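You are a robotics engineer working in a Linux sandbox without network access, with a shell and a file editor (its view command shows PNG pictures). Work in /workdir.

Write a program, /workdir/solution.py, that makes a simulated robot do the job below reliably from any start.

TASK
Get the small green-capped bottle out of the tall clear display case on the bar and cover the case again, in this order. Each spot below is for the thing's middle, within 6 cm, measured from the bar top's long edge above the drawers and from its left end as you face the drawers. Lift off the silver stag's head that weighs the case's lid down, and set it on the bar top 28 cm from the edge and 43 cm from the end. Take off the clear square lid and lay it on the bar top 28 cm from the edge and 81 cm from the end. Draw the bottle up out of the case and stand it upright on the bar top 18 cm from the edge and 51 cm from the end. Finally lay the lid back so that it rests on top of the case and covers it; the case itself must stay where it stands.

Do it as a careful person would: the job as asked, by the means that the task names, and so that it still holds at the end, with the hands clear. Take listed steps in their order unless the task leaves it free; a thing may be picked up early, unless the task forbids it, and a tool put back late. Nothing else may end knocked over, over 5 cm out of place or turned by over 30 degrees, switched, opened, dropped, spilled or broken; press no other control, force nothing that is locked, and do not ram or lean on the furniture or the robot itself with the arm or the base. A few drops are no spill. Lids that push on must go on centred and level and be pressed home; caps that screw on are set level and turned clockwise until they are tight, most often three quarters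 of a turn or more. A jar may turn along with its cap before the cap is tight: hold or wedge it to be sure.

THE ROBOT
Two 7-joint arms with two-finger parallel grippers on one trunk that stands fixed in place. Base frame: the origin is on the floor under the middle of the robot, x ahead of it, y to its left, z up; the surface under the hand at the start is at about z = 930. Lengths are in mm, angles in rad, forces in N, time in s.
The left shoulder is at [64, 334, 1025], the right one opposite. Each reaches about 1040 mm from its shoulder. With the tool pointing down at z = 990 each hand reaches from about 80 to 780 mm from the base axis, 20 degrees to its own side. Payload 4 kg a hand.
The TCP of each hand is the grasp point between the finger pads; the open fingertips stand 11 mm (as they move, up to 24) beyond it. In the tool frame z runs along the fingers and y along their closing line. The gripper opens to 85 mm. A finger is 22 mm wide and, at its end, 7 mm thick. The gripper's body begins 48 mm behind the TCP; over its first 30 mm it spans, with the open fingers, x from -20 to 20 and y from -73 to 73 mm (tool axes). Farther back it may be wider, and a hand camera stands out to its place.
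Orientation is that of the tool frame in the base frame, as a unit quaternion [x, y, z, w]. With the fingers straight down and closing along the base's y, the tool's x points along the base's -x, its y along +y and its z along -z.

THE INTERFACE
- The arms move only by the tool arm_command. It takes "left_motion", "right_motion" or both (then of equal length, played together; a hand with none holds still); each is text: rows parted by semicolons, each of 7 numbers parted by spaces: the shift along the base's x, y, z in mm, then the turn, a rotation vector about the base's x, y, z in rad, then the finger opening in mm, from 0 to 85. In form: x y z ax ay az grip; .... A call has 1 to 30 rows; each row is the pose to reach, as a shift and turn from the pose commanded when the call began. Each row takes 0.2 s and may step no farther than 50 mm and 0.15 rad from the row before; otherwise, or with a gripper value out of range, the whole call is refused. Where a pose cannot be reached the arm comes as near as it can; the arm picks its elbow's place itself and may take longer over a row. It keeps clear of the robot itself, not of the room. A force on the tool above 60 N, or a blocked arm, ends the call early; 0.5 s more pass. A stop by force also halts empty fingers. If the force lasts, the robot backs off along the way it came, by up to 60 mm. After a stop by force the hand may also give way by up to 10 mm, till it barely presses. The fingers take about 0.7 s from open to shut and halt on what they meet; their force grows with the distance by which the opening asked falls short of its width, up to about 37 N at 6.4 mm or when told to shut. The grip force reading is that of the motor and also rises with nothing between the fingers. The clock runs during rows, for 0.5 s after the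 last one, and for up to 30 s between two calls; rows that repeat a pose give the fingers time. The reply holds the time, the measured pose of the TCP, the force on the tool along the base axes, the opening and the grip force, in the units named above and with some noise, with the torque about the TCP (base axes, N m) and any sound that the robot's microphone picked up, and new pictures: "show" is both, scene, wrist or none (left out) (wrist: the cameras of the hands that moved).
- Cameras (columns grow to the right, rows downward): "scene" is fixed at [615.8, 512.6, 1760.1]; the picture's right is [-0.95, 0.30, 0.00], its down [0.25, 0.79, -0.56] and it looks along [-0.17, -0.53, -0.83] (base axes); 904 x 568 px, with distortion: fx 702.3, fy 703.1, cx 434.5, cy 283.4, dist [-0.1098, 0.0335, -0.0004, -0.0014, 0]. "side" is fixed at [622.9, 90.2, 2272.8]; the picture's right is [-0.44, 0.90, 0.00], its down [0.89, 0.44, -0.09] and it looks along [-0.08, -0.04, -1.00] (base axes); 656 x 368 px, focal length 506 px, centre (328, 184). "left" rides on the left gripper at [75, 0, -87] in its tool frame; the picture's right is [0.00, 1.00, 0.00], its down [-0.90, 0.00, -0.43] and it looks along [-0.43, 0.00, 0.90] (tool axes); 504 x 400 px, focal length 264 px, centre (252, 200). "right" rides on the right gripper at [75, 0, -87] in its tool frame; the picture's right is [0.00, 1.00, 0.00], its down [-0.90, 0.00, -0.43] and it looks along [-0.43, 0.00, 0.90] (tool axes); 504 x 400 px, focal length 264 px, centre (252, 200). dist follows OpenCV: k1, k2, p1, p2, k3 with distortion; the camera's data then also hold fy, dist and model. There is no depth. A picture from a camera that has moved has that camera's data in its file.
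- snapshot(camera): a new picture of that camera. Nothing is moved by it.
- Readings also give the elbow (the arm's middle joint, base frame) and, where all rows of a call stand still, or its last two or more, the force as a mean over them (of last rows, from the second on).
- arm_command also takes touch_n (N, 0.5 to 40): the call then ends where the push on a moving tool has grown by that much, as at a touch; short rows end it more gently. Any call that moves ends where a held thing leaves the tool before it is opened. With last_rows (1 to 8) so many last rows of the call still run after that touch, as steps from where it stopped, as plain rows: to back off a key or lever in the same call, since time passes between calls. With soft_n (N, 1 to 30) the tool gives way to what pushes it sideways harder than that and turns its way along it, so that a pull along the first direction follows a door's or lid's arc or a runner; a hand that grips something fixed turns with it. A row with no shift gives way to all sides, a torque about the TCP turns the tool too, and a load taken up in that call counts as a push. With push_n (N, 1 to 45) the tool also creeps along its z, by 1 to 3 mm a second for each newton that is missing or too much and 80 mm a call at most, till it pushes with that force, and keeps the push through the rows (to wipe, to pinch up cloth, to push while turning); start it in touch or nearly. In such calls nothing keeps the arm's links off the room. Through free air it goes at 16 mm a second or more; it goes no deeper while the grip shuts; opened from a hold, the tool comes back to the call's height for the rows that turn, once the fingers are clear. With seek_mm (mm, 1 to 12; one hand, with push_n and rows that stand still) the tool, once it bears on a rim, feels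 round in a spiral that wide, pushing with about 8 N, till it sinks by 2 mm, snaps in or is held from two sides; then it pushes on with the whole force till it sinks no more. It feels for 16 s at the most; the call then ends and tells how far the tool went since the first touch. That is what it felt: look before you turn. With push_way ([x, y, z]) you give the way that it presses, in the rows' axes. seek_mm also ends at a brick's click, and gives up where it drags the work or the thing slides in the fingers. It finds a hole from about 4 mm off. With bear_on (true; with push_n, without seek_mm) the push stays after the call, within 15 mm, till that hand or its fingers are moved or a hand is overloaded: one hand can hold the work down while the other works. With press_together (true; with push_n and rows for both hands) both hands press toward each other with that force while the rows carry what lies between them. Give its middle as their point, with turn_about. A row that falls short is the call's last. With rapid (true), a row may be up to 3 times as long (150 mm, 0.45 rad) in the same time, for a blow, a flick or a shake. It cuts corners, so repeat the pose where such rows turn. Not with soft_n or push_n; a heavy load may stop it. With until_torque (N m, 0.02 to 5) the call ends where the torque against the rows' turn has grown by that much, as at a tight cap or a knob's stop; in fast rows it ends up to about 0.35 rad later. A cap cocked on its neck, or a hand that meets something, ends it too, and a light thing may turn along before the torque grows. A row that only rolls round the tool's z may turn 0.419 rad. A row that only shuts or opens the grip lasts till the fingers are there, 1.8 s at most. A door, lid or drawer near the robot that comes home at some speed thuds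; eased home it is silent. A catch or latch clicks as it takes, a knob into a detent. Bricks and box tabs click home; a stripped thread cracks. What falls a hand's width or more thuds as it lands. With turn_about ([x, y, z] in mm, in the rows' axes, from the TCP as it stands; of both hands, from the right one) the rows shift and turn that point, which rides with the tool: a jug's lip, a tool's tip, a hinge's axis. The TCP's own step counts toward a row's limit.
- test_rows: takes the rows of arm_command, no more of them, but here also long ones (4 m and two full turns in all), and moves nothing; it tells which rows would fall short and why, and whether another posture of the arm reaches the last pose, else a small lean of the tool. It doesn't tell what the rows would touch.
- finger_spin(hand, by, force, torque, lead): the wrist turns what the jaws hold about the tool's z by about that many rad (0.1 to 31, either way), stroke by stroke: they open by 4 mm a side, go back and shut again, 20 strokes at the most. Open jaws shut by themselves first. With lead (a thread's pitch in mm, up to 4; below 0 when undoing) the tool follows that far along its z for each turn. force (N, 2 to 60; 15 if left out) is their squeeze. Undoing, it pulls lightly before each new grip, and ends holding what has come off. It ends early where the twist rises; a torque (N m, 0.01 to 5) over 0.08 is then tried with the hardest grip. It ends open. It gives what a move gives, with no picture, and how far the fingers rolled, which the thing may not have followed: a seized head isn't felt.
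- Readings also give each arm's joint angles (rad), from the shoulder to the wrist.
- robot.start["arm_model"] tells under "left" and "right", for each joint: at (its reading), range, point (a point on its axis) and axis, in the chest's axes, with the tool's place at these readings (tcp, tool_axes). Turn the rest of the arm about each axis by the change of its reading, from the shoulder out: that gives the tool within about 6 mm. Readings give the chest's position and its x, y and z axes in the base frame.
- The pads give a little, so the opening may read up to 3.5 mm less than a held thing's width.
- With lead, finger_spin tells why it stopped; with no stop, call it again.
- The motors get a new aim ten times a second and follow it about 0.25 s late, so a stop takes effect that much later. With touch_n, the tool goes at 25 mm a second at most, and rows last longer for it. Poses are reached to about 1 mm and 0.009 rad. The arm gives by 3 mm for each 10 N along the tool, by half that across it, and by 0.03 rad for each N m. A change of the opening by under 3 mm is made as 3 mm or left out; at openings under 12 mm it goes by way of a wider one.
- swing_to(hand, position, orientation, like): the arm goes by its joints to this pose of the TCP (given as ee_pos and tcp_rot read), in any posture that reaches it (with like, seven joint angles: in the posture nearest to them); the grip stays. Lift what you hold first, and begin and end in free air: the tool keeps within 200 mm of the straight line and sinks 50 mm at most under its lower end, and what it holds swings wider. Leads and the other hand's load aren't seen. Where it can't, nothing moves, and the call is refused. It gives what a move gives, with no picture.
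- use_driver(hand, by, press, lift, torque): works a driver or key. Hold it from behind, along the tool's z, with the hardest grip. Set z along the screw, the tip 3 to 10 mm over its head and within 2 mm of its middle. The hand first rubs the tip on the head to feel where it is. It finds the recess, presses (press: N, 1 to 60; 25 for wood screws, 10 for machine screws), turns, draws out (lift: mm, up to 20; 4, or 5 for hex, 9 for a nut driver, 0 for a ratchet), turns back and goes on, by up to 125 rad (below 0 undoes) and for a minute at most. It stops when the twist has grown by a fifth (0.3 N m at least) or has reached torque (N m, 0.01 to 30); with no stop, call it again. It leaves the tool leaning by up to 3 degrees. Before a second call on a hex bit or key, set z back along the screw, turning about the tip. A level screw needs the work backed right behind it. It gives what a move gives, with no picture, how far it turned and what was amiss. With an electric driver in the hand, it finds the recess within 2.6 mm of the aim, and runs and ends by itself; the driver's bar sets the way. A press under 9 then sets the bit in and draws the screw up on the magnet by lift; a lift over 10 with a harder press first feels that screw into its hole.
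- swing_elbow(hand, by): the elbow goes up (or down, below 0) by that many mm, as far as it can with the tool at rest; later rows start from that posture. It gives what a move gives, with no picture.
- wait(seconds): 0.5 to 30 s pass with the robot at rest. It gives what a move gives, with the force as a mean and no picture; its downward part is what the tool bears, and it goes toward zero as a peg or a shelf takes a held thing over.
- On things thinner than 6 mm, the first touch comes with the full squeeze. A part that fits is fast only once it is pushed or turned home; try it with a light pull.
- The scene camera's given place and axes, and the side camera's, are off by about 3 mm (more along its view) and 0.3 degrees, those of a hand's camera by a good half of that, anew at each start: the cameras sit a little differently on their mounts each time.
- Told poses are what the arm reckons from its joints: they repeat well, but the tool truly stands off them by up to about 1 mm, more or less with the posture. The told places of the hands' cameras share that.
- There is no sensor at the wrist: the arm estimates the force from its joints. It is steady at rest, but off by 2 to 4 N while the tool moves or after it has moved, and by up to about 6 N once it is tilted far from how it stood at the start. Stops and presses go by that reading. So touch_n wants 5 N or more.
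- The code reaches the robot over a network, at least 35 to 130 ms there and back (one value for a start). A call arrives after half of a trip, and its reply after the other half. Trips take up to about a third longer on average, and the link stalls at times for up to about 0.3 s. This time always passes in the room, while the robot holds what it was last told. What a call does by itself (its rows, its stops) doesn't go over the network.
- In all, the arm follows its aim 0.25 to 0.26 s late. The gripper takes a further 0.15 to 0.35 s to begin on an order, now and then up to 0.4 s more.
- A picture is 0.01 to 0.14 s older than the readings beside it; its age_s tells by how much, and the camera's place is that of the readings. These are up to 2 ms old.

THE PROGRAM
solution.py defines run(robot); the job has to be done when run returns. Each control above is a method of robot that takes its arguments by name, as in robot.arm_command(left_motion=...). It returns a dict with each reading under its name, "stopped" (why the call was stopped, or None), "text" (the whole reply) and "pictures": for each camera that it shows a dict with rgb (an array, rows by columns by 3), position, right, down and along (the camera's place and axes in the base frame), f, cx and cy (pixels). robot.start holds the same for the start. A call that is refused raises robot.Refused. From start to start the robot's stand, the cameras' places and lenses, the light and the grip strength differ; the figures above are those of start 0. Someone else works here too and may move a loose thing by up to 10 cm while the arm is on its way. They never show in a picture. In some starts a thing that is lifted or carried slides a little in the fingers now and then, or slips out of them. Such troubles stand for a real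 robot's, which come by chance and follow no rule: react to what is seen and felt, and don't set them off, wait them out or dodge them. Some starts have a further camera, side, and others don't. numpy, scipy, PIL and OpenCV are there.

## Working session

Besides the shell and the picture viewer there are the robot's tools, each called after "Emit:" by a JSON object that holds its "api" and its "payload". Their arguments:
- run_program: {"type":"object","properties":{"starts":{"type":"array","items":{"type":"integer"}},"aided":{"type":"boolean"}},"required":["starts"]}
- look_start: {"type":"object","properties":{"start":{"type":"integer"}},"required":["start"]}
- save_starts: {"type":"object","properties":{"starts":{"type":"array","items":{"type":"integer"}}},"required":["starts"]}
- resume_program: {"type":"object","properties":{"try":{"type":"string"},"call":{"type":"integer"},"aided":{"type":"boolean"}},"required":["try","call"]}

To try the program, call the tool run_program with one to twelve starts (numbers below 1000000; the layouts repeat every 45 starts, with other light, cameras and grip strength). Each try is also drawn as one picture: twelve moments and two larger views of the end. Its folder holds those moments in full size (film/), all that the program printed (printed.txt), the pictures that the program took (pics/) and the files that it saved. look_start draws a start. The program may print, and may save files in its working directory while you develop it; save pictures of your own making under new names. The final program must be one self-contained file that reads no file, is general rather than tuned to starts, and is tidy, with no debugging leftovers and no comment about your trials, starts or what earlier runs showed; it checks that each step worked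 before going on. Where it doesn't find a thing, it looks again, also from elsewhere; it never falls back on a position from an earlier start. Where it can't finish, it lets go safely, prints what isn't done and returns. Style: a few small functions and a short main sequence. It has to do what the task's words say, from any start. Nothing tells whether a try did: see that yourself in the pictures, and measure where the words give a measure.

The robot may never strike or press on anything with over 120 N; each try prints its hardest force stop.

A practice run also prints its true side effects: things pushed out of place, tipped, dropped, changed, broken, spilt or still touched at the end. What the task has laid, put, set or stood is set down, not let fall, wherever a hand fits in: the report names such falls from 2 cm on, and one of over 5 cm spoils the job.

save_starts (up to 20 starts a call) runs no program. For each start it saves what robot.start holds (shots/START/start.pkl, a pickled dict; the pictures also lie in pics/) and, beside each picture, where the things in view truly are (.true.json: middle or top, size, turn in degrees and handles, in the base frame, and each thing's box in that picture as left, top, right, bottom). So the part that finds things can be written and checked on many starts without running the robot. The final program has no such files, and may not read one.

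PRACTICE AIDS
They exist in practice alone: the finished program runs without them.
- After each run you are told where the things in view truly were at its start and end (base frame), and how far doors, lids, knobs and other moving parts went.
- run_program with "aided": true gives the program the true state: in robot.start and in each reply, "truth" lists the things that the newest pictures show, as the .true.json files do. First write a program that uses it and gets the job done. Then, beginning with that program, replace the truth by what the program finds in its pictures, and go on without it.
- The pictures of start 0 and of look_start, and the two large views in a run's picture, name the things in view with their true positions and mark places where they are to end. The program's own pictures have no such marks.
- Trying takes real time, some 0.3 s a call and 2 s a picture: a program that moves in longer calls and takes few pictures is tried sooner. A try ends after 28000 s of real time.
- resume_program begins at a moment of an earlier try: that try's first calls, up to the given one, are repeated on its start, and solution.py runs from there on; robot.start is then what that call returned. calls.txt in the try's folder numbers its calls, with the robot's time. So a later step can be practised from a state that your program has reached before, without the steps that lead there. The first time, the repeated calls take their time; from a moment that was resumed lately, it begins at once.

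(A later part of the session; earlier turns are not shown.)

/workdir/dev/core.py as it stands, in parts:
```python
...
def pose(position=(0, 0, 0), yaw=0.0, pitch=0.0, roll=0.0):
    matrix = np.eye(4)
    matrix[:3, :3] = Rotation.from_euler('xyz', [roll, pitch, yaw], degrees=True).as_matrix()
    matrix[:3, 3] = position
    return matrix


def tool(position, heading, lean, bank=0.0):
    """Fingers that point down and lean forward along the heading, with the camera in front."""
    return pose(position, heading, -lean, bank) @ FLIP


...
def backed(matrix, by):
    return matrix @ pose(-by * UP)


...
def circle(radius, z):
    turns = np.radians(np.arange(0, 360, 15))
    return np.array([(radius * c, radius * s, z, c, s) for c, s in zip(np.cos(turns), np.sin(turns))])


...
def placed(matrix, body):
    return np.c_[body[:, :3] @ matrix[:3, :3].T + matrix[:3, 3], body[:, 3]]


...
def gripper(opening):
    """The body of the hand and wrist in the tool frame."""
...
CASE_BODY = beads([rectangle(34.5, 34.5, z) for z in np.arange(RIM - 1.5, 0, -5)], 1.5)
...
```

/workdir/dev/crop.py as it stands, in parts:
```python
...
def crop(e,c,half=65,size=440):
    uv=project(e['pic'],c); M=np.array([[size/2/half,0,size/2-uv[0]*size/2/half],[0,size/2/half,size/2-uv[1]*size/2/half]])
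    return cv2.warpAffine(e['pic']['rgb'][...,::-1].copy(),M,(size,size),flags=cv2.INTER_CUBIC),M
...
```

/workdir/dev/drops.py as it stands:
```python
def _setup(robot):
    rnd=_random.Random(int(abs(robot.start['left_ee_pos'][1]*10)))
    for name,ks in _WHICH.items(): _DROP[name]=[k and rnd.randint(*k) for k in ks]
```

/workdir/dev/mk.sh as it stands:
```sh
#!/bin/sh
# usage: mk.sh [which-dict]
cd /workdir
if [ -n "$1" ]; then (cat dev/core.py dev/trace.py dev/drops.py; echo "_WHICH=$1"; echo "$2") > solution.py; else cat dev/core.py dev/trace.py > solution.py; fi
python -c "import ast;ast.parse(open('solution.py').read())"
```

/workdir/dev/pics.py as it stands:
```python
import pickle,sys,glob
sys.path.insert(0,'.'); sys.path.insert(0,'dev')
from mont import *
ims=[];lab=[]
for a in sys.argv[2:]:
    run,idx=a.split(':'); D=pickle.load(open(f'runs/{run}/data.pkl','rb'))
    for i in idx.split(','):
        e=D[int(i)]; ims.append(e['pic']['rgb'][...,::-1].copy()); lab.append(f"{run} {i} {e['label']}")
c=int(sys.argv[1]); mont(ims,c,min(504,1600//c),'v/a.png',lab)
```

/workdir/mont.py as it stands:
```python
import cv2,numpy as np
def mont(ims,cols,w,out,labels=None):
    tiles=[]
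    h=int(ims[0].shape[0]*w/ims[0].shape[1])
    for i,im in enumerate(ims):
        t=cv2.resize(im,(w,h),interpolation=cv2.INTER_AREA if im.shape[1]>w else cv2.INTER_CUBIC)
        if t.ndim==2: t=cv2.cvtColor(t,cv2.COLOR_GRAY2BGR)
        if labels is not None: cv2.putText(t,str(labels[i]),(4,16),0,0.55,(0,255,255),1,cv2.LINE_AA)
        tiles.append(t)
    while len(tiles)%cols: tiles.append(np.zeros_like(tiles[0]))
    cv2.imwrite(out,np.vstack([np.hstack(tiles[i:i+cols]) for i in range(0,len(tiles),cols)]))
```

Emit:
{"api": "run_program", "payload": {"starts": [4120,5871,6242,7733,8314,9425,10536,21647,32758,43869,54970,66081]}}

```text
start 4120: the program ran to its end; ended at 191 s after 115 calls; force stops 0; side effects: none; picture: runs/050_start4120/film.png
truly, at the start (base frame, mm): stag head pourer middle [652.0, 49.0, 1099.0], turned 0.0 degrees; bar top top [748.0, 50.0, 930.0], turned -90.0 degrees; display case lid middle [650.0, 50.0, 1070.0], turned 0.0 degrees; clear display case middle [650.0, 50.0, 1000.0], turned 0.0 degrees
truly, at the end (base frame, mm): stag head pourer middle [650.0, 231.0, 956.0], turned -1.0 degrees; bar top top [748.0, 50.0, 930.0], turned -90.0 degrees; display case lid middle [649.0, 51.0, 1070.0], turned -1.0 degrees; green-capped bottle middle [549.0, 151.0, 976.0], turned -90.0 degrees; clear display case middle [650.0, 51.0, 1000.0], turned -1.0 degrees; green bottle cap middle [549.0, 151.0, 1023.0], turned -90.0 degrees
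truly, parts that move: top left bar cupboard drawer slides from 0 (shut) to 455 (open) mm: 0 at the start, 0 to 0 on the way, 0 at the end; second left bar cupboard drawer slides from 0 (shut) to 455 (open) mm: 0 at the start, 0 to 0 on the way, 0 at the end; atomiser button slides from 0 (shut) to 4 (open) mm: -0 at the start, -0 to -0 on the way, -0 at the end; gift box lid turns from 0 (shut) to 170 (open) degrees: -0 at the start, -0 to -0 on the way, -0 at the end

start 5871: the program ran to its end; ended at 181 s after 113 calls; force stops 0; side effects: none; picture: runs/050_start5871/film.png
truly, at the start (base frame, mm): stag head pourer middle [602.0, -1.0, 1099.0], turned 0.0 degrees; bar top top [697.0, 0.0, 930.0], turned -90.0 degrees; display case lid middle [600.0, 0.0, 1070.0], turned 0.0 degrees; clear display case middle [600.0, 0.0, 1000.0], turned 0.0 degrees
truly, at the end (base frame, mm): stag head pourer middle [605.0, 182.0, 956.0], turned 2.0 degrees; bar top top [697.0, 0.0, 930.0], turned -90.0 degrees; display case lid middle [600.0, -2.0, 1070.0], turned 0.0 degrees; green-capped bottle middle [500.0, 101.0, 976.0], turned -90.0 degrees; clear display case middle [601.0, -1.0, 1000.0], turned 1.0 degrees; green bottle cap middle [500.0, 101.0, 1023.0], turned -90.0 degrees
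truly, parts that move: top left bar cupboard drawer slides from 0 (shut) to 455 (open) mm: 0 at the start, 0 to 0 on the way, 0 at the end; right bar cupboard drawer slides from 0 (shut) to 455 (open) mm: 0 at the start, 0 to 0 on the way, 0 at the end; second left bar cupboard drawer slides from 0 (shut) to 455 (open) mm: 0 at the start, 0 to 0 on the way, 0 at the end; atomiser button slides from 0 (shut) to 4 (open) mm: -0 at the start, -0 to -0 on the way, -0 at the end

start 6242: the program ran to its end; ended at 200 s after 134 calls; force stops 0; side effects: none; picture: runs/050_start6242/film.png
truly, at the start (base frame, mm): stag head pourer middle [602.0, -51.0, 1099.0], turned 0.0 degrees; bar top top [697.0, -50.0, 930.0], turned -90.0 degrees; display case lid middle [600.0, -50.0, 1070.0], turned 0.0 degrees; clear display case middle [600.0, -50.0, 1000.0], turned 0.0 degrees
truly, at the end (base frame, mm): stag head pourer middle [601.0, 134.0, 956.0], turned -1.0 degrees; bar top top [697.0, -50.0, 930.0], turned -90.0 degrees; display case lid middle [602.0, -49.0, 1070.0], turned -1.0 degrees; green-capped bottle middle [500.0, 53.0, 976.0], turned -90.0 degrees; clear display case middle [602.0, -49.0, 1000.0], turned -1.0 degrees; green bottle cap middle [500.0, 53.0, 1023.0], turned -90.0 degrees
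truly, parts that move: right bar cupboard drawer slides from 0 (shut) to 455 (open) mm: 0 at the start, 0 to 0 on the way, 0 at the end; top left bar cupboard drawer slides from 0 (shut) to 455 (open) mm: 0 at the start, 0 to 0 on the way, 0 at the end; second left bar cupboard drawer slides from 0 (shut) to 455 (open) mm: 0 at the start, 0 to 0 on the way, 0 at the end; gift box lid turns from 0 (shut) to 170 (open) degrees: -0 at the start, -0 to -0 on the way, -0 at the end
lid: it slipped out of the fingers

start 7733: the program ran to its end; ended at 163 s after 114 calls; force stops 0; side effects: none; picture: runs/050_start7733/film.png
truly, at the start (base frame, mm): stag head pourer middle [652.0, -1.0, 1099.0], turned 0.0 degrees; bar top top [747.0, 0.0, 930.0], turned -90.0 degrees; display case lid middle [650.0, 0.0, 1070.0], turned 0.0 degrees; clear display case middle [650.0, 0.0, 1000.0], turned 0.0 degrees
truly, at the end (base frame, mm): stag head pourer middle [650.0, 181.0, 956.0], turned -2.0 degrees; bar top top [747.0, 0.0, 930.0], turned -90.0 degrees; display case lid middle [650.0, 0.0, 1070.0], turned 0.0 degrees; green-capped bottle middle [550.0, 101.0, 976.0], turned -90.0 degrees; clear display case middle [650.0, 0.0, 1000.0], turned 0.0 degrees; green bottle cap middle [550.0, 101.0, 1023.0], turned -90.0 degrees
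truly, parts that move: top left bar cupboard drawer slides from 0 (shut) to 455 (open) mm: 0 at the start, 0 to 0 on the way, 0 at the end; second left bar cupboard drawer slides from 0 (shut) to 455 (open) mm: 0 at the start, 0 to 0 on the way, 0 at the end; gift box lid turns from 0 (shut) to 170 (open) degrees: -0 at the start, -0 to -0 on the way, -0 at the end

start 8314: the program ran to its end; ended at 226 s after 148 calls; force stops 0; side effects: none; picture: runs/050_start8314/film.png
truly, at the start (base frame, mm): stag head pourer middle [652.0, -1.0, 1099.0], turned 0.0 degrees; bar top top [747.0, 0.0, 930.0], turned -90.0 degrees; display case lid middle [650.0, 0.0, 1070.0], turned 0.0 degrees; clear display case middle [650.0, 0.0, 1000.0], turned 0.0 degrees
truly, at the end (base frame, mm): stag head pourer middle [651.0, 182.0, 956.0], turned -2.0 degrees; bar top top [747.0, 0.0, 930.0], turned -90.0 degrees; display case lid middle [651.0, 3.0, 1070.0], turned -91.0 degrees; green-capped bottle middle [551.0, 102.0, 976.0], turned -90.0 degrees; clear display case middle [651.0, 2.0, 1000.0], turned 0.0 degrees; green bottle cap middle [551.0, 102.0, 1023.0], turned -90.0 degrees
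truly, parts that move: top left bar cupboard drawer slides from 0 (shut) to 455 (open) mm: 0 at the start, 0 to 0 on the way, 0 at the end; second left bar cupboard drawer slides from 0 (shut) to 455 (open) mm: 0 at the start, 0 to 0 on the way, 0 at the end; atomiser button slides from 0 (shut) to 4 (open) mm: -0 at the start, -0 to -0 on the way, -0 at the end; gift box lid turns from 0 (shut) to 170 (open) degrees: -0 at the start, -0 to -0 on the way, -0 at the end
lid: it is not where it was
lid: it slipped out of the fingers

start 9425: the program ran to its end; ended at 186 s after 117 calls; force stops 0; side effects: none; picture: runs/050_start9425/film.png
truly, at the start (base frame, mm): stag head pourer middle [652.0, 49.0, 1099.0], turned 0.0 degrees; bar top top [748.0, 50.0, 930.0], turned -90.0 degrees; display case lid middle [650.0, 50.0, 1070.0], turned 0.0 degrees; clear display case middle [650.0, 50.0, 1000.0], turned 0.0 degrees
truly, at the end (base frame, mm): stag head pourer middle [649.0, 226.0, 956.0], turned 0.0 degrees; bar top top [748.0, 50.0, 930.0], turned -90.0 degrees; display case lid middle [651.0, 53.0, 1070.0], turned -1.0 degrees; green-capped bottle middle [551.0, 150.0, 976.0], turned -90.0 degrees; clear display case middle [651.0, 52.0, 1000.0], turned 0.0 degrees; green bottle cap middle [551.0, 150.0, 1023.0], turned -90.0 degrees
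truly, parts that move: top left bar cupboard drawer slides from 0 (shut) to 455 (open) mm: 0 at the start, 0 to 0 on the way, 0 at the end; second left bar cupboard drawer slides from 0 (shut) to 455 (open) mm: 0 at the start, 0 to 0 on the way, 0 at the end; gift box lid turns from 0 (shut) to 170 (open) degrees: -0 at the start, -0 to -0 on the way, -0 at the end

start 10536: the program ran to its end; ended at 184 s after 135 calls; force stops 0; side effects: none; picture: runs/050_start10536/film.png
truly, at the start (base frame, mm): stag head pourer middle [602.0, -1.0, 1099.0], turned 0.0 degrees; bar top top [697.0, 0.0, 930.0], turned -90.0 degrees; display case lid middle [600.0, 0.0, 1070.0], turned 0.0 degrees; clear display case middle [600.0, 0.0, 1000.0], turned 0.0 degrees
truly, at the end (base frame, mm): stag head pourer middle [602.0, 180.0, 956.0], turned -1.0 degrees; bar top top [697.0, 0.0, 930.0], turned -90.0 degrees; display case lid middle [601.0, 0.0, 1070.0], turned 1.0 degrees; green-capped bottle middle [502.0, 100.0, 976.0], turned -90.0 degrees; clear display case middle [600.0, 0.0, 1000.0], turned 0.0 degrees; green bottle cap middle [502.0, 100.0, 1023.0], turned -90.0 degrees
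truly, parts that move: top left bar cupboard drawer slides from 0 (shut) to 455 (open) mm: 0 at the start, 0 to 0 on the way, 0 at the end; right bar cupboard drawer slides from 0 (shut) to 455 (open) mm: 0 at the start, 0 to 0 on the way, 0 at the end; second left bar cupboard drawer slides from 0 (shut) to 455 (open) mm: 0 at the start, 0 to 0 on the way, 0 at the end; gift box lid turns from 0 (shut) to 170 (open) degrees: -0 at the start, -0 to -0 on the way, -0 at the end
lid: the fingers did not get hold of it

start 21647: the program ran to its end; ended at 184 s after 135 calls; force stops 0; side effects: none; picture: runs/050_start21647/film.png
truly, at the start (base frame, mm): stag head pourer middle [602.0, -51.0, 1099.0], turned 0.0 degrees; bar top top [697.0, -50.0, 930.0], turned -90.0 degrees; display case lid middle [600.0, -50.0, 1070.0], turned 0.0 degrees; clear display case middle [600.0, -50.0, 1000.0], turned 0.0 degrees
truly, at the end (base frame, mm): stag head pourer middle [603.0, 133.0, 956.0], turned 0.0 degrees; bar top top [697.0, -50.0, 930.0], turned -90.0 degrees; display case lid middle [600.0, -50.0, 1070.0], turned 0.0 degrees; green-capped bottle middle [501.0, 51.0, 976.0], turned -90.0 degrees; clear display case middle [600.0, -50.0, 1000.0], turned 0.0 degrees; green bottle cap middle [501.0, 51.0, 1023.0], turned -90.0 degrees
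truly, parts that move: right bar cupboard drawer slides from 0 (shut) to 455 (open) mm: 0 at the start, 0 to 0 on the way, 0 at the end; top left bar cupboard drawer slides from 0 (shut) to 455 (open) mm: 0 at the start, 0 to 0 on the way, 0 at the end; second left bar cupboard drawer slides from 0 (shut) to 455 (open) mm: 0 at the start, 0 to 0 on the way, 0 at the end; atomiser button slides from 0 (shut) to 4 (open) mm: -0 at the start, -0 to -0 on the way, -0 at the end; gift box lid turns from 0 (shut) to 170 (open) degrees: -0 at the start, -0 to -0 on the way, -0 at the end
lid: the fingers did not get hold of it

start 32758: the program ran to its end; ended at 204 s after 132 calls; force stops 0; side effects: none; picture: runs/050_start32758/film.png
truly, at the start (base frame, mm): stag head pourer middle [652.0, -1.0, 1099.0], turned 0.0 degrees; bar top top [747.0, 0.0, 930.0], turned -90.0 degrees; display case lid middle [650.0, 0.0, 1070.0], turned 0.0 degrees; clear display case middle [650.0, 0.0, 1000.0], turned 0.0 degrees
truly, at the end (base frame, mm): stag head pourer middle [651.0, 183.0, 956.0], turned 0.0 degrees; bar top top [747.0, 0.0, 930.0], turned -90.0 degrees; display case lid middle [649.0, 2.0, 1070.0], turned 1.0 degrees; green-capped bottle middle [552.0, 103.0, 976.0], turned -90.0 degrees; clear display case middle [650.0, 1.0, 1000.0], turned 0.0 degrees; green bottle cap middle [552.0, 103.0, 1023.0], turned -90.0 degrees
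truly, parts that move: top left bar cupboard drawer slides from 0 (shut) to 455 (open) mm: 0 at the start, 0 to 0 on the way, 0 at the end; second left bar cupboard drawer slides from 0 (shut) to 455 (open) mm: 0 at the start, 0 to 0 on the way, 0 at the end; atomiser button slides from 0 (shut) to 4 (open) mm: -0 at the start, -0 to -0 on the way, -0 at the end; gift box lid turns from 0 (shut) to 170 (open) degrees: -0 at the start, -0 to -0 on the way, -0 at the end
lid: it slipped out of the fingers

start 43869: the program ran to its end; ended at 170 s after 114 calls; force stops 0; side effects: none; picture: runs/050_start43869/film.png
truly, at the start (base frame, mm): stag head pourer middle [602.0, -51.0, 1099.0], turned 0.0 degrees; bar top top [697.0, -50.0, 930.0], turned -90.0 degrees; display case lid middle [600.0, -50.0, 1070.0], turned 0.0 degrees; clear display case middle [600.0, -50.0, 1000.0], turned 0.0 degrees
truly, at the end (base frame, mm): stag head pourer middle [599.0, 129.0, 956.0], turned -2.0 degrees; bar top top [697.0, -50.0, 930.0], turned -90.0 degrees; display case lid middle [600.0, -49.0, 1070.0], turned 0.0 degrees; green-capped bottle middle [500.0, 52.0, 976.0], turned -90.0 degrees; clear display case middle [600.0, -50.0, 1000.0], turned 0.0 degrees; green bottle cap middle [500.0, 52.0, 1023.0], turned -90.0 degrees
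truly, parts that move: right bar cupboard drawer slides from 0 (shut) to 455 (open) mm: 0 at the start, 0 to 0 on the way, 0 at the end; top left bar cupboard drawer slides from 0 (shut) to 455 (open) mm: 0 at the start, 0 to 0 on the way, 0 at the end; second left bar cupboard drawer slides from 0 (shut) to 455 (open) mm: 0 at the start, 0 to 0 on the way, 0 at the end; atomiser button slides from 0 (shut) to 4 (open) mm: -0 at the start, -0 to -0 on the way, -0 at the end; gift box lid turns from 0 (shut) to 170 (open) degrees: -0 at the start, -0 to -0 on the way, -0 at the end

start 54970: the program ran to its end; ended at 169 s after 114 calls; force stops 1, the hardest at 60 N; side effects: none; picture: runs/050_start54970/film.png
truly, at the start (base frame, mm): stag head pourer middle [652.0, 49.0, 1099.0], turned 0.0 degrees; bar top top [748.0, 50.0, 930.0], turned -90.0 degrees; display case lid middle [650.0, 50.0, 1070.0], turned 0.0 degrees; clear display case middle [650.0, 50.0, 1000.0], turned 0.0 degrees
truly, at the end (base frame, mm): stag head pourer middle [648.0, 213.0, 956.0], turned -35.0 degrees; bar top top [748.0, 50.0, 930.0], turned -90.0 degrees; display case lid middle [650.0, 51.0, 1070.0], turned 0.0 degrees; green-capped bottle middle [552.0, 152.0, 976.0], turned -90.0 degrees; clear display case middle [650.0, 50.0, 1000.0], turned 0.0 degrees; green bottle cap middle [552.0, 152.0, 1023.0], turned -90.0 degrees
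truly, parts that move: top left bar cupboard drawer slides from 0 (shut) to 455 (open) mm: 0 at the start, 0 to 0 on the way, 0 at the end; second left bar cupboard drawer slides from 0 (shut) to 455 (open) mm: 0 at the start, 0 to 0 on the way, 0 at the end
stag's head: stopped in row 15 (left hand): the force on the tool passed its limit at 60 N (the readings are from after the stop); the commanded pose is now the measured one
while letting go: it slipped out of the fingers

start 66081: the program ran to its end; ended at 166 s after 112 calls; force stops 0; side effects: none; picture: runs/050_start66081/film.png
truly, at the start (base frame, mm): stag head pourer middle [602.0, -1.0, 1099.0], turned 0.0 degrees; bar top top [697.0, 0.0, 930.0], turned -90.0 degrees; display case lid middle [600.0, 0.0, 1070.0], turned 0.0 degrees; clear display case middle [600.0, 0.0, 1000.0], turned 0.0 degrees
truly, at the end (base frame, mm): stag head pourer middle [601.0, 182.0, 956.0], turned -1.0 degrees; bar top top [697.0, 0.0, 930.0], turned -90.0 degrees; display case lid middle [600.0, 0.0, 1070.0], turned 0.0 degrees; green-capped bottle middle [500.0, 102.0, 976.0], turned -90.0 degrees; clear display case middle [600.0, 0.0, 1000.0], turned 0.0 degrees; green bottle cap middle [500.0, 102.0, 1023.0], turned -90.0 degrees
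truly, parts that move: second left bar cupboard drawer slides from 0 (shut) to 455 (open) mm: 0 at the start, 0 to 0 on the way, 0 at the end; gift box lid turns from 0 (shut) to 170 (open) degrees: -0 at the start, -0 to -0 on the way, -0 at the end
```

```bash
cd /workdir && head -c 600 runs/050_start54970/calls.txt; echo; echo ....; grep -v test_rows runs/050_start54970/calls.txt | sed -n 14,36p | cut -c1-220; ls runs/050_start54970/pics | head -30
```

```text
1 0.1 s test_rows
2 5.7 s arm_command
3 7.9 s arm_command
4 8.0 s test_rows
5 13.6 s arm_command
6 15.8 s arm_command
7 15.9 s test_rows
8 18.1 s arm_command
9 18.2 s snapshot
10 18.8 s test_rows
11 21.0 s arm_command
12 21.1 s snapshot
13 21.2 s test_rows
14 26.1 s arm_command
15 26.2 s snapshot
16 27.5 s test_rows
17 28.9 s arm_command
18 28.9 s snapshot
19 29.1 s test_rows
20 33.3 s arm_command
21 33.4 s snapshot
22 35.0 s test_rows
23 35.3 s test_rows
24 37.7 s arm_command
25 39.1 s arm_command
26 39.2 s snapshot
27 41.8 s arm_command
28 44.4 s arm_command
29 47.8 s arm_command
30 48.6 s a
....
21 33.4 s snapshot
24 37.7 s arm_command
25 39.1 s arm_command
26 39.2 s snapshot
27 41.8 s arm_command
28 44.4 s arm_command
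29 47.8 s arm_command
30 48.6 s arm_command
31 50.2 s arm_command
32 51.8 s arm_command
33 55.8 s arm_command
34 59.2 s arm_command
36 63.8 s arm_command
37 65.8 s arm_command
38 65.9 s snapshot
40 69.4 s arm_command
42 72.9 s arm_command
43 73.0 s snapshot
46 74.9 s arm_command
47 75.0 s snapshot
48 75.8 s arm_command
49 78.6 s arm_command
50 80.3 s arm_command
000_left.json
000_left.png
000_right.json
000_right.png
000_scene.json
000_scene.png
000_side.json
000_side.png
011_left.json
011_left.png
015_left.json
015_left.png
019_left.json
019_left.png
022_left.json
022_left.png
026_left.json
026_left.png
032_left.json
032_left.png
048_left.json
048_left.png
054_right.json
054_right.png
059_right.json
059_right.png
073_right.json
073_right.png
079_left.json
079_left.png
```

View /workdir/runs/050_start54970/film.png

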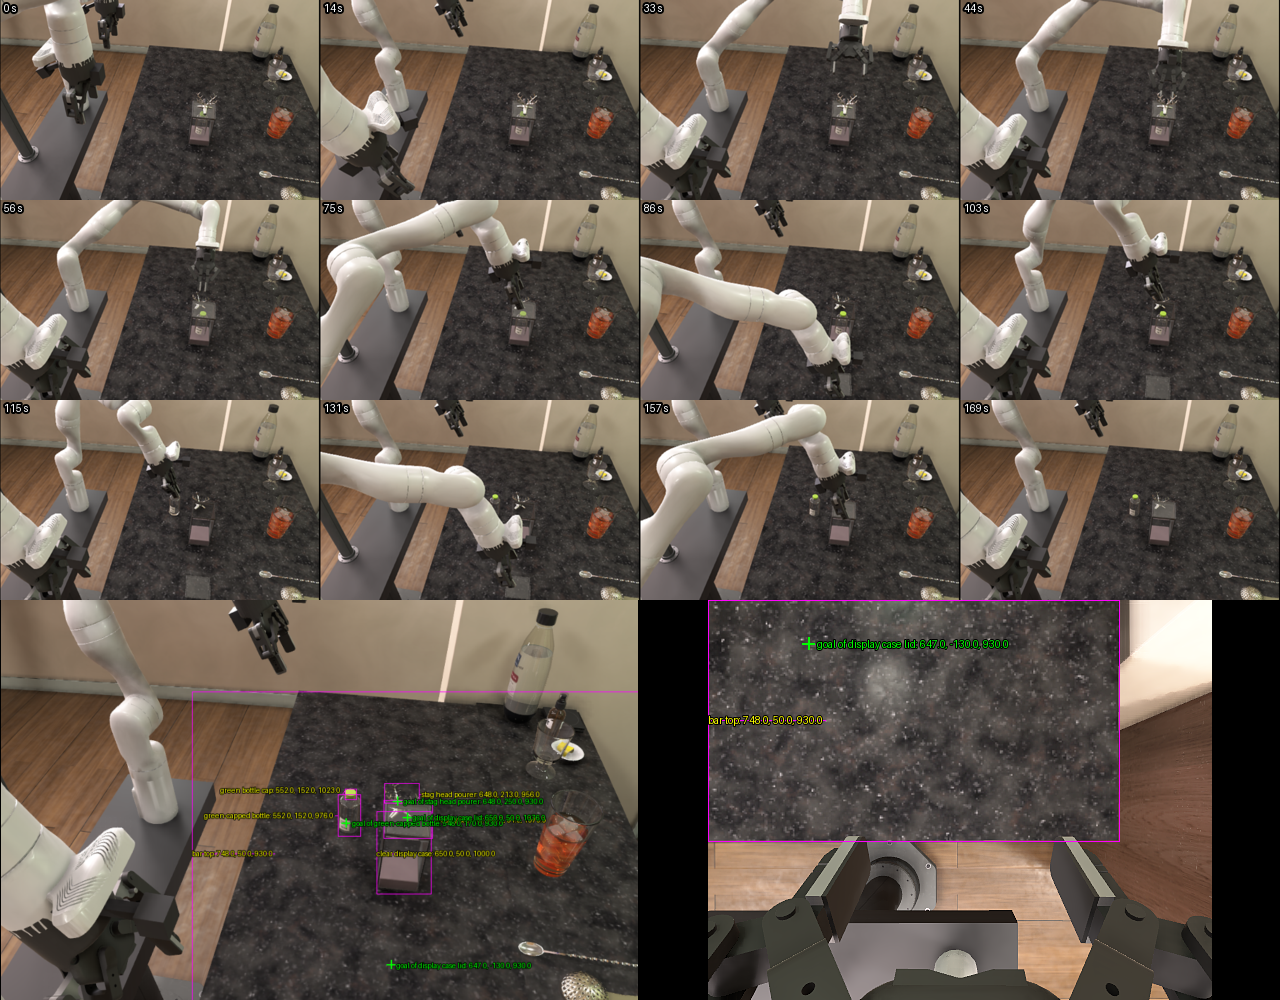

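```bash
cd /workdir && dev/mk.sh
```

```text
(no output)
```

Emit:
{"api": "run_program", "payload": {"starts": [54970,10536,21647], "aided": true}}

```text
start 54970: the program ran to its end; ended at 238 s after 159 calls; force stops 0; side effects: none; picture: runs/051_start54970/film.png
truly, at the start (base frame, mm): stag head pourer middle [652.0, 49.0, 1099.0], turned 0.0 degrees; bar top top [748.0, 50.0, 930.0], turned -90.0 degrees; display case lid middle [650.0, 50.0, 1070.0], turned 0.0 degrees; clear display case middle [650.0, 50.0, 1000.0], turned 0.0 degrees
truly, at the end (base frame, mm): stag head pourer middle [655.0, 234.0, 956.0], turned 104.0 degrees; bar top top [748.0, 50.0, 930.0], turned -90.0 degrees; display case lid middle [652.0, 40.0, 1070.0], turned -2.0 degrees; green-capped bottle middle [552.0, 152.0, 976.0], turned -90.0 degrees; clear display case middle [651.0, 39.0, 1000.0], turned -2.0 degrees; green bottle cap middle [552.0, 152.0, 1023.0], turned -90.0 degrees
truly, parts that move: top left bar cupboard drawer slides from 0 (shut) to 455 (open) mm: 0 at the start, 0 to 0 on the way, 0 at the end; second left bar cupboard drawer slides from 0 (shut) to 455 (open) mm: 0 at the start, 0 to 0 on the way, 0 at the end
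stag's head: it slipped out of the fingers
  found stag's head look 1 [709. 156. 955.] y148 t70
t=238 calls 159 tests 40 pics 26

start 10536: the program ran to its end; ended at 259 s after 175 calls; force stops 0; side effects: none; picture: runs/051_start10536/film.png
truly, at the start (base frame, mm): stag head pourer middle [602.0, -1.0, 1099.0], turned 0.0 degrees; bar top top [697.0, 0.0, 930.0], turned -90.0 degrees; display case lid middle [600.0, 0.0, 1070.0], turned 0.0 degrees; clear display case middle [600.0, 0.0, 1000.0], turned 0.0 degrees
truly, at the end (base frame, mm): stag head pourer middle [601.0, 182.0, 956.0], turned -152.0 degrees; bar top top [697.0, 0.0, 930.0], turned -90.0 degrees; display case lid middle [623.0, 2.0, 1070.0], turned -20.0 degrees; green-capped bottle middle [502.0, 102.0, 976.0], turned -109.0 degrees; clear display case middle [622.0, 2.0, 1000.0], turned -20.0 degrees; green bottle cap middle [502.0, 102.0, 1023.0], turned -109.0 degrees
truly, parts that move: top left bar cupboard drawer slides from 0 (shut) to 455 (open) mm: 0 at the start, 0 to 0 on the way, 0 at the end; right bar cupboard drawer slides from 0 (shut) to 455 (open) mm: 0 at the start, 0 to 0 on the way, 0 at the end; second left bar cupboard drawer slides from 0 (shut) to 455 (open) mm: 0 at the start, 0 to 0 on the way, 0 at the end; gift box lid turns from 0 (shut) to 170 (open) degrees: -0 at the start, -0 to -0 on the way, -0 at the end
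stag's head: it slipped out of the fingers
  found stag's head look 0 [ 602.   10. 1099.] y3 t1
stag's head: it slipped out of the fingers
  found stag's head look 1 [655. 119. 955.] y-146 t70
stag's head: it slipped out of the fingers
  found stag's head look 0 [579. 168. 956.] y-152 t1
t=259 calls 175 tests 42 pics 29

start 21647: the program ran to its end; ended at 162 s after 114 calls; force stops 0; side effects: none; picture: runs/051_start21647/film.png
truly, at the start (base frame, mm): stag head pourer middle [602.0, -51.0, 1099.0], turned 0.0 degrees; bar top top [697.0, -50.0, 930.0], turned -90.0 degrees; display case lid middle [600.0, -50.0, 1070.0], turned 0.0 degrees; clear display case middle [600.0, -50.0, 1000.0], turned 0.0 degrees
truly, at the end (base frame, mm): stag head pourer middle [601.0, 132.0, 956.0], turned -2.0 degrees; bar top top [697.0, -50.0, 930.0], turned -90.0 degrees; display case lid middle [599.0, -50.0, 1070.0], turned 0.0 degrees; green-capped bottle middle [500.0, 52.0, 976.0], turned -90.0 degrees; clear display case middle [600.0, -50.0, 1000.0], turned 0.0 degrees; green bottle cap middle [500.0, 52.0, 1023.0], turned -90.0 degrees
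truly, parts that move: right bar cupboard drawer slides from 0 (shut) to 455 (open) mm: 0 at the start, 0 to 0 on the way, 0 at the end; top left bar cupboard drawer slides from 0 (shut) to 455 (open) mm: 0 at the start, 0 to 0 on the way, 0 at the end; second left bar cupboard drawer slides from 0 (shut) to 455 (open) mm: 0 at the start, 0 to 0 on the way, 0 at the end; atomiser button slides from 0 (shut) to 4 (open) mm: -0 at the start, -0 to -0 on the way, -0 at the end; gift box lid turns from 0 (shut) to 170 (open) degrees: -0 at the start, -0 to -0 on the way, -0 at the end
t=162 calls 114 tests 28 pics 19
```

```bash
cd /workdir && grep -v "test:\|match" runs/051_start10536/log.txt | awk '$1>38 && $1<100' | cut -c1-175 | head -48; python - <<'E'
import pickle
for d in pickle.load(open('/workdir/runs/051_start10536/data.pkl','rb'))[4:16]:
    t=d['truth'].get('clear display case'); print(round(d['t']),d['label'][:30],t and (t['centre'],t['yaw']))
E
```

```text
  39.0    l [ 602.6   67.4 1140.1] f [ 1.1  0.  -0.9] w 28.1 gf 0.0  | [ 602.   -1. 1099.] y0 t1
  41.6    l [ 602.3   32.7 1104.7] f [ 0.6  0.4 -1.1] w 28.1 gf 0.1  | [ 602.   -1. 1099.] y0 t1
  44.6    l [ 602.5   32.6 1098.5] f [ 1.   0.6 -0.1] w 28.1 gf 0.0 stopped in row 12 (left hand): the force on the tool changed | [ 602.   -1. 1099.] y0 t1
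  45.4    l [ 602.6   32.7 1099.1] f [ 0.8  0.2 -1.4] w 28.1 gf 0.0  | [ 602.   -1. 1099.] y0 t1
  46.9    l [ 602.6   32.7 1099.4] f [ 0.6  0.  -2. ] w 19.2 gf 0.0  | [ 602.   -1. 1099.] y0 t1
  48.5    l [ 602.6   32.7 1099.3] f [ 0.6  0.  -2. ] w 15.6 gf 33.2  | [ 602.   -1. 1099.] y0 t1
  48.5 place stag's head
  50.2    l [ 601.3  106.1 1112.7] f [ 0.2  0.7 -1.3] w 6.0 gf 0.0 stopped in row 5 (left hand): the held thing left the tool;  | [ 602.   10. 1099.] y3 t1
  50.2 !! place stag's head Mishap('it slipped out of the fingers')
  51.1    l [ 600.8  141.4 1148.4] f [ 0.5 -0.5 -2.4] w 6.0 gf 0.0  | [ 602.   10. 1099.] y3 t1
  51.1 find stag's head
  52.5    l [ 599.2   69.1 1168.5] f [ 0.6  0.  -1.2] w 6.0 gf 0.0  
  54.7    l [ 599.2   69.5 1168.6] f [ 0.5 -0.1 -1.6] w 85.2 gf 0.1  
  54.7    pic 6 call 38
  54.7   notice stag's head True [ 603.    11.5 1073. ] y2.6 look 0 | true [ 602.   10. 1099.] y3 t1
  54.7 plan stag's head
  54.7   -> left grip 0 [ 601.6   43.6 1100.8  -87.4   45.    -0. ] to [600.6 213.2 957.8 -87.4  45.   -0. ] goal tilt 0
  54.7 hover stag's head
  58.3    l [ 599.2   69.5 1168.6] f [ 0.6 -0.1 -1.5] w 28.1 gf 0.1  | [ 602.   10. 1099.] y3 t1
  59.6    l [ 599.9   79.2 1136.5] f [ 0.5  0.2 -0.6] w 28.1 gf 0.0  | [ 602.   10. 1099.] y3 t1
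  59.6    pic 7 call 43
  59.6   notice stag's head True [ 602.5   11.1 1073. ] y2.6 look 0 | true [ 602.   10. 1099.] y3 t1
  59.6 pick stag's head
  62.2    l [ 599.6   78.2 1139.9] f [ 0.5 -0.3 -1.2] w 28.1 gf 0.1  | [ 602.   10. 1099.] y3 t1
  64.8    l [ 601.6   43.3 1104.2] f [ 0.1  0.4 -1.7] w 28.1 gf 0.0  | [ 602.   10. 1099.] y3 t1
  67.8    l [ 601.6   43.4 1098.4] f [-0.9  0.8  0.3] w 28.1 gf 0.2 stopped in row 12 (left hand): the force on the tool changed | [ 602.   10. 1099.] y3 t1
  68.5    l [ 601.4   43.7 1099.2] f [-0.8  0.2 -1.4] w 28.1 gf 0.0  | [ 602.   10. 1099.] y3 t1
  70.1    l [ 601.6   43.2 1100.2] f [-0.1  0.5 -1.6] w 18.8 gf 0.1  | [ 602.   10. 1099.] y3 t1
  71.6    l [ 601.6   43.2 1100.1] f [ 0.   0.6 -1.6] w 15.6 gf 33.4  | [ 603.   10. 1099.] y2 t1
  71.6 place stag's head
  74.2    l [ 601.   213.9 1069.2] f [ 0.4 -0.7  0.7] w 5.6 gf 0.1 stopped in row 10 (left hand): the held thing left the tool; heard: thud | [645.  85. 963.] y-87 t90
  74.2 !! place stag's head Mishap('it slipped out of the fingers')
  75.2    l [ 598.8  249.7 1105.1] f [ 0.3 -0.7 -1.1] w 5.6 gf 0.0  | [655. 119. 955.] y-146 t70
  75.2 find stag's head
  77.4    l [ 599.5   69.  1168.5] f [-0.2  0.8 -0.5] w 5.6 gf 0.1  
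  79.6    l [ 599.4   69.2 1168.5] f [-0.2  0.8 -0.5] w 85.2 gf 0.1  
  79.6    pic 8 call 55
  79.6   notice stag's head False [601.9 181.7 930. ] y2.6 look 0 | true [655. 119. 955.] y-146 t70
  85.3    l [ 573.6  181.7 1053.5] f [-0.9  1.2 -0.6] w 85.2 gf 0.2  
  85.3    pic 9 call 58
  85.3   notice stag's head False [601.9 181.7 930. ] y2.6 look 0 | true [655. 119. 955.] y-146 t70
  87.8    l [ 572.7  181.2 1158.7] f [-0.6  0.9 -1.3] w 85.2 gf 0.2  
  87.8    pic 10 call 61
  87.8   notice stag's head True [678.2 107.8 930. ] y-145.0 look 1 | true [655. 119. 955.] y-146 t70
  93.1    l [ 658.3   86.8 1047.1] f [-1.3  0.5 -0.1] w 85.2 gf 0.1  
  93.1    pic 11 call 64
  93.1   notice stag's head True [679.3 107.8 930. ] y-145.0 look 1 | true [655. 119. 955.] y-146 t70
  93.1 plan stag's head
31 find stag's head ([600.0, 0.0, 1000.0], 0.0)
37 hover stag's head ([600.0, 0.0, 1000.0], 0.0)
55 find stag's head ([600.0, 0.0, 1000.0], 0.0)
60 hover stag's head ([600.0, 0.0, 1000.0], 0.0)
80 find stag's head ([600.0, 0.0, 1000.0], 0.0)
85 find stag's head ([600.0, 0.0, 1000.0], 0.0)
88 find stag's head ([600.0, 0.0, 1000.0], 0.0)
93 find stag's head ([600.0, 0.0, 1000.0], 0.0)
102 hover stag's head ([600.0, 0.0, 1000.0], 0.0)
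124 find stag's head ([622.0, 2.0, 1000.0], -20.0)
130 find stag's head ([622.0, 2.0, 1000.0], -20.0)
136 hover stag's head ([622.0, 2.0, 1000.0], -20.0)
```

```bash
cd /workdir && grep -v "test:\|match" runs/051_start10536/log.txt | awk '$1>=93 && $1<125' | cut -c1-185 | head -30
```

```text
  93.1    l [ 658.3   86.8 1047.1] f [-1.3  0.5 -0.1] w 85.2 gf 0.1  
  93.1    pic 11 call 64
  93.1   notice stag's head True [679.3 107.8 930. ] y-145.0 look 1 | true [655. 119. 955.] y-146 t70
  93.1 plan stag's head
  93.1   -> left grip 4 [646.3  95.4 970.4 106.9 -11.6 -58.6] to [579.4 165.3 961.4  35.   32.    0. ] goal tilt 0
  93.1 hover stag's head
  96.2    l [ 658.7   87.5 1047.2] f [-1.8  0.6 -0.5] w 28.4 gf 0.1  | [655. 119. 955.] y-146 t70
 101.6    l [603.3  88.1 996. ] f [-2.6  3.1  1.2] w 28.4 gf 0.0  | [655. 119. 955.] y-146 t70
 101.6    pic 12 call 70
 101.6   notice stag's head True [678.5 107.1 930. ] y-146.0 look 1 | true [655. 119. 955.] y-146 t70
 101.6 pick stag's head
 103.3    l [602.5  89.3 996.3] f [-1.8  3.   0.4] w 28.4 gf 0.2  | [655. 119. 955.] y-146 t70
 106.2    l [646.3  94.3 970.1] f [-3.2  2.1 -0.2] w 28.4 gf 0.0  | [655. 119. 955.] y-146 t70
 107.5    l [646.2  94.4 969.9] f [-3.5  2.3 -0.3] w 19.2 gf 0.0  | [655. 119. 955.] y-146 t70
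 109.1    l [646.2  94.5 969.9] f [-3.3  2.4 -0.1] w 15.2 gf 29.6  | [655. 119. 956.] y-143 t71
 109.1 place stag's head
 114.2    l [ 590.   153.9 1035.5] f [-1.2  1.8 -1.3] w 6.4 gf 0.2 stopped in row 23 (left hand): the held thing left the tool; | [579. 168. 957.] y-152 t2
 114.2 !! place stag's head Mishap('it slipped out of the fingers')
 115.1    l [ 569.3  144.6 1079.9] f [-0.5  1.3 -0.9] w 6.4 gf 0.1  | [579. 168. 956.] y-152 t1
 115.1 find stag's head
 120.8    l [ 596.8   76.1 1163.2] f [ 0.9  0.3 -0.6] w 6.4 gf 0.0  
 121.9    l [ 599.7   69.4 1168.8] f [ 0.7 -0.1 -1.5] w 6.4 gf 0.1  
 124.1    l [ 599.6   69.6 1168.5] f [ 0.5 -1.1 -1.4] w 85.2 gf 0.1  
 124.1    pic 13 call 81
 124.1   notice stag's head False [611.2 166.1 930. ] y125.0 look 0 | true [579. 168. 956.] y-152 t1
```

```bash
cd /workdir && cat > /tmp/g.py <<'E'
import sys; sys.path.insert(0,'/workdir/dev')
from core import *
np.set_printoptions(precision=1,suppress=True,linewidth=170)
def closest(t,body,case):
    b=placed(t,body); o=placed(case,CASE_BODY); d,n=cKDTree(o[:,:3]).query(b[:,:3]); g=d-o[n,3]-b[:,3]; i=g.argmin()
    return '%.1f ball %s at %s case pt %s'%(g[i],body[i],b[i,:3],o[n[i],:3])
for name,case in (('before',pose((600,0,930))),('after',pose((622,2,930),-20))):
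    for d in (50,25,0):
        print(name,d,closest(backed(tool((646.2,94.4,970),106.9,-11.6,-58.6),d),gripper(28),case))
print(tool((646.2,94.4,970),106.9,-11.6,-58.6))
E
python /tmp/g.py; ls runs/051_start10536/film; python dev/pics.py 2 051_start10536:12,051_start10536:13 2>&1 | tail -1
```

```text
before 50 16.8 ball [ -6.  -29.  -30.1  15. ] at [567.1  67.8 987.8] case pt [569.   34.5 988.5]
before 25 10.0 ball [   0.    0. -112.   44.] at [ 530.1   74.1 1039.9] case pt [ 569.    34.5 1038.5]
before 0 1.3 ball [   0.    0. -112.   44.] at [ 551.3   77.8 1027.2] case pt [ 569.    34.5 1028.5]
after 50 24.2 ball [ -8.5 -17.5   0.9   3.5] at [599.2  73.7 982.1] case pt [604.6  45.  983.5]
after 25 14.4 ball [ -6.  -29.  -30.1  15. ] at [588.2  71.5 975.1] case pt [600.2  43.  973.5]
after 0 14.0 ball [ -6.  -29.  -30.1  15. ] at [609.4  75.2 962.3] case pt [604.6  45.  963.5]
[[ -0.3   0.4   0.8 646.2]
 [  0.9   0.3   0.1  94.4]
 [ -0.2   0.8  -0.5 970. ]
 [  0.    0.    0.    1. ]]
00_0s.png
01_19s.png
02_37s.png
03_56s.png
04_74s.png
05_91s.png
06_108s.png
07_130s.png
08_157s.png
09_188s.png
10_222s.png
11_259s.png
ValueError: too many values to unpack (expected 2)
```

```bash
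cd /workdir && python - <<'E'
from PIL import Image
import json,numpy as np
d='runs/051_start10536/film/'
ims=[Image.open(d+n) for n in ('05_91s.png','06_108s.png','07_130s.png')]
print(ims[0].size)
W,H=ims[0].size
out=Image.new('RGB',(3*480,420))
j=json.load(open('runs/051_start10536/pics/000_scene.json')); print({k:j[k] for k in j if k in('position','f','fx','cx','cy')})
p=np.array([600,40,1010.])-j['position']; A=np.array([j['right'],j['down'],j['along']]); x,y,z=A@p; f=j.get('f',j.get('fx'))
u,v=j['cx']+f*x/z,j['cy']+f*y/z; print(u,v)
for i,im in enumerate(ims): out.paste(im.crop((int(u-120),int(v-115),int(u+120),int(v+95))).resize((480,420),Image.LANCZOS),(480*i,0))
out.save('v/a.png')
E
```

```text
(640, 400)
{'position': [1092.7, -128.4, 1572.2], 'f': 717.9, 'cx': 434.5, 'cy': 283.4}
473.9605299524761 433.2893022741705
```

View /workdir/v/a.png

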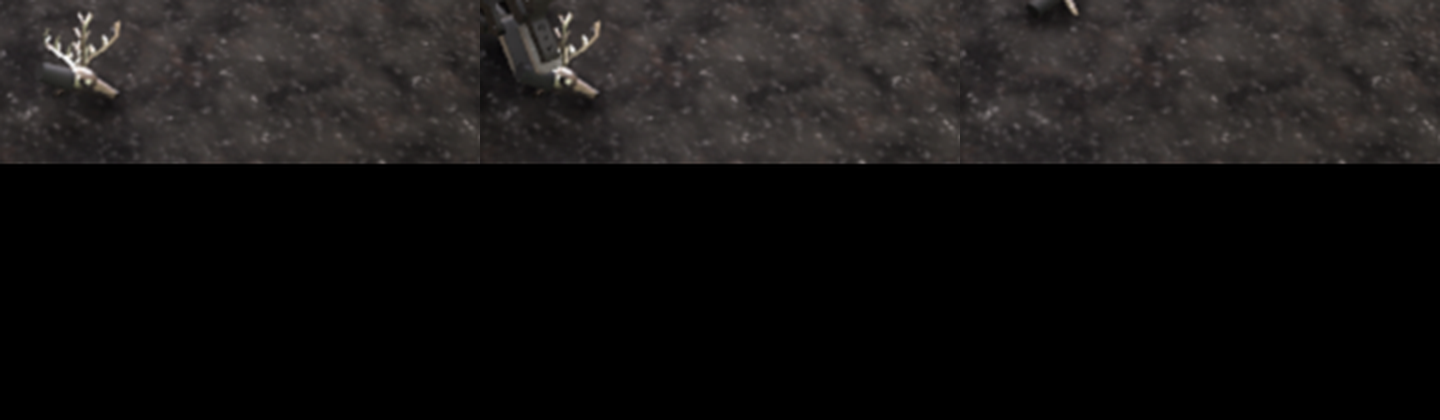

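```bash
cd /workdir && python - <<'E'
from PIL import Image
d='runs/051_start10536/film/'
ims=[Image.open(d+n) for n in ('05_91s.png','06_108s.png','07_130s.png')]
out=Image.new('RGB',(3*440,500)); u,v=474*640/904,433*640/904
for i,im in enumerate(ims): out.paste(im.crop((int(u-110),int(v-165),int(u+110),int(v+85))).resize((440,500),Image.LANCZOS),(440*i,0))
out.save('v/a.png')
E
```

```text
(no output)
```

View /workdir/v/a.png

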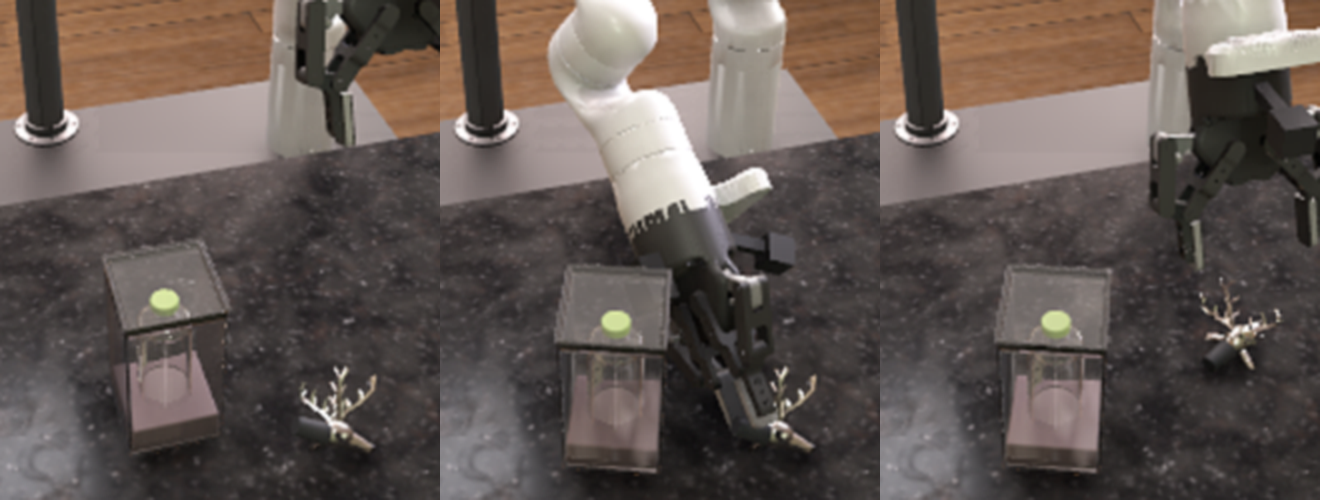

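```bash
cd /workdir && cat >> /tmp/g.py <<'E'
print('---')
for name,case in (('before',pose((600,0,930))),('after',pose((622,2,930),-20))):
  for lab,t in (('hover',tool((603.3,88.1,996),106.9,-11.6,-58.6)),('grip',tool((646.2,94.4,970),106.9,-11.6,-58.6))):
    T=np.linalg.inv(t)
    for cx,cy in ((-36,36),):
        print(name,lab,[tuple(np.r_[(p:=(T@case@[cx,cy,z,1])[:3]),np.hypot(*p[:2])].round().astype(int).tolist()) for z in (20,50,80,110,143)])
E
python /tmp/g.py | sed -n '/---/,$p'; python - <<'E'
import pickle
from PIL import Image
D=pickle.load(open('/workdir/runs/051_start10536/data.pkl','rb'))
for i in (11,12,13):
    t=D[i]['truth']['clear display case']; print(i,D[i]['t'],t['centre'],t['yaw'])
Image.fromarray(D[12]['pic']['rgb']).save('/workdir/v/a.png')
E
grep -n "101.6\|103.3\|106.2" runs/051_start10536/calls.txt
```

```text
---
before hover [(-28, -73, -18, 78), (-34, -47, -33, 59), (-40, -22, -48, 46), (-46, 3, -63, 47), (-53, 30, -80, 61)]
before grip [(-27, -72, -68, 77), (-33, -47, -83, 58), (-39, -22, -99, 45), (-45, 3, -114, 46), (-52, 31, -131, 60)]
after hover [(-27, -52, 15, 59), (-33, -27, 0, 43), (-39, -2, -15, 40), (-45, 23, -31, 51), (-52, 51, -48, 73)]
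after grip [(-26, -52, -35, 58), (-32, -27, -51, 42), (-38, -2, -66, 38), (-44, 23, -81, 50), (-51, 51, -98, 72)]
11 93.1 [600.0, 0.0, 1000.0] 0.0
12 101.6 [600.0, 0.0, 1000.0] 0.0
13 124.1 [622.0, 2.0, 1000.0] -20.0
69:69 101.6 s arm_command
71:71 103.3 s arm_command
72:72 106.2 s arm_command
```

```bash
cd /workdir && cat > /tmp/h.py <<'E'
import sys,json; sys.path.insert(0,'/workdir/dev')
from core import *
j=json.load(open('runs/051_start10536/pics/000_scene.json'))
A=np.array([j['right'],j['down'],j['along']]); K=np.array([[j['f'],0,j['cx']],[0,j.get('fy',j['f']),j['cy']],[0,0,1]])
def pr(P): return (cv2.projectPoints(((P-j['position'])@A.T)[:,None],np.zeros(3),np.zeros(3),K,np.array(j.get('dist',[0]*5),float))[0][:,0]+0.5)*640/904-0.5
im=cv2.imread('runs/051_start10536/film/06_108s.png'); x0,y0,S=270,170,4
im=cv2.resize(im[y0:y0+200,x0:x0+160],None,fx=S,fy=S,interpolation=cv2.INTER_CUBIC); im=np.uint8(255*(im/255.)**0.6); raw=im.copy()
t=tool((646.2,94.4,970),106.9,-11.6,-58.6); a=np.radians(np.arange(0,361,10))
for z,c in ((-80,(0,0,255)),(-110,(0,255,0)),(-150,(255,128,0))):
    P=np.c_[46*np.cos(a),46*np.sin(a),z+0*a]@t[:3,:3].T+t[:3,3]
    cv2.polylines(im,[np.int32((pr(P)-(x0,y0)+0.5)*S)],False,c,1,cv2.LINE_AA)
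cv2.circle(im,tuple(np.int32((pr(t[None,:3,3])[0]-(x0,y0)+0.5)*S).tolist()),4,(0,255,255),-1)
cv2.imwrite('v/a.png',np.hstack([raw,im]))
E
python /tmp/h.py
```

```text
(no output)
```

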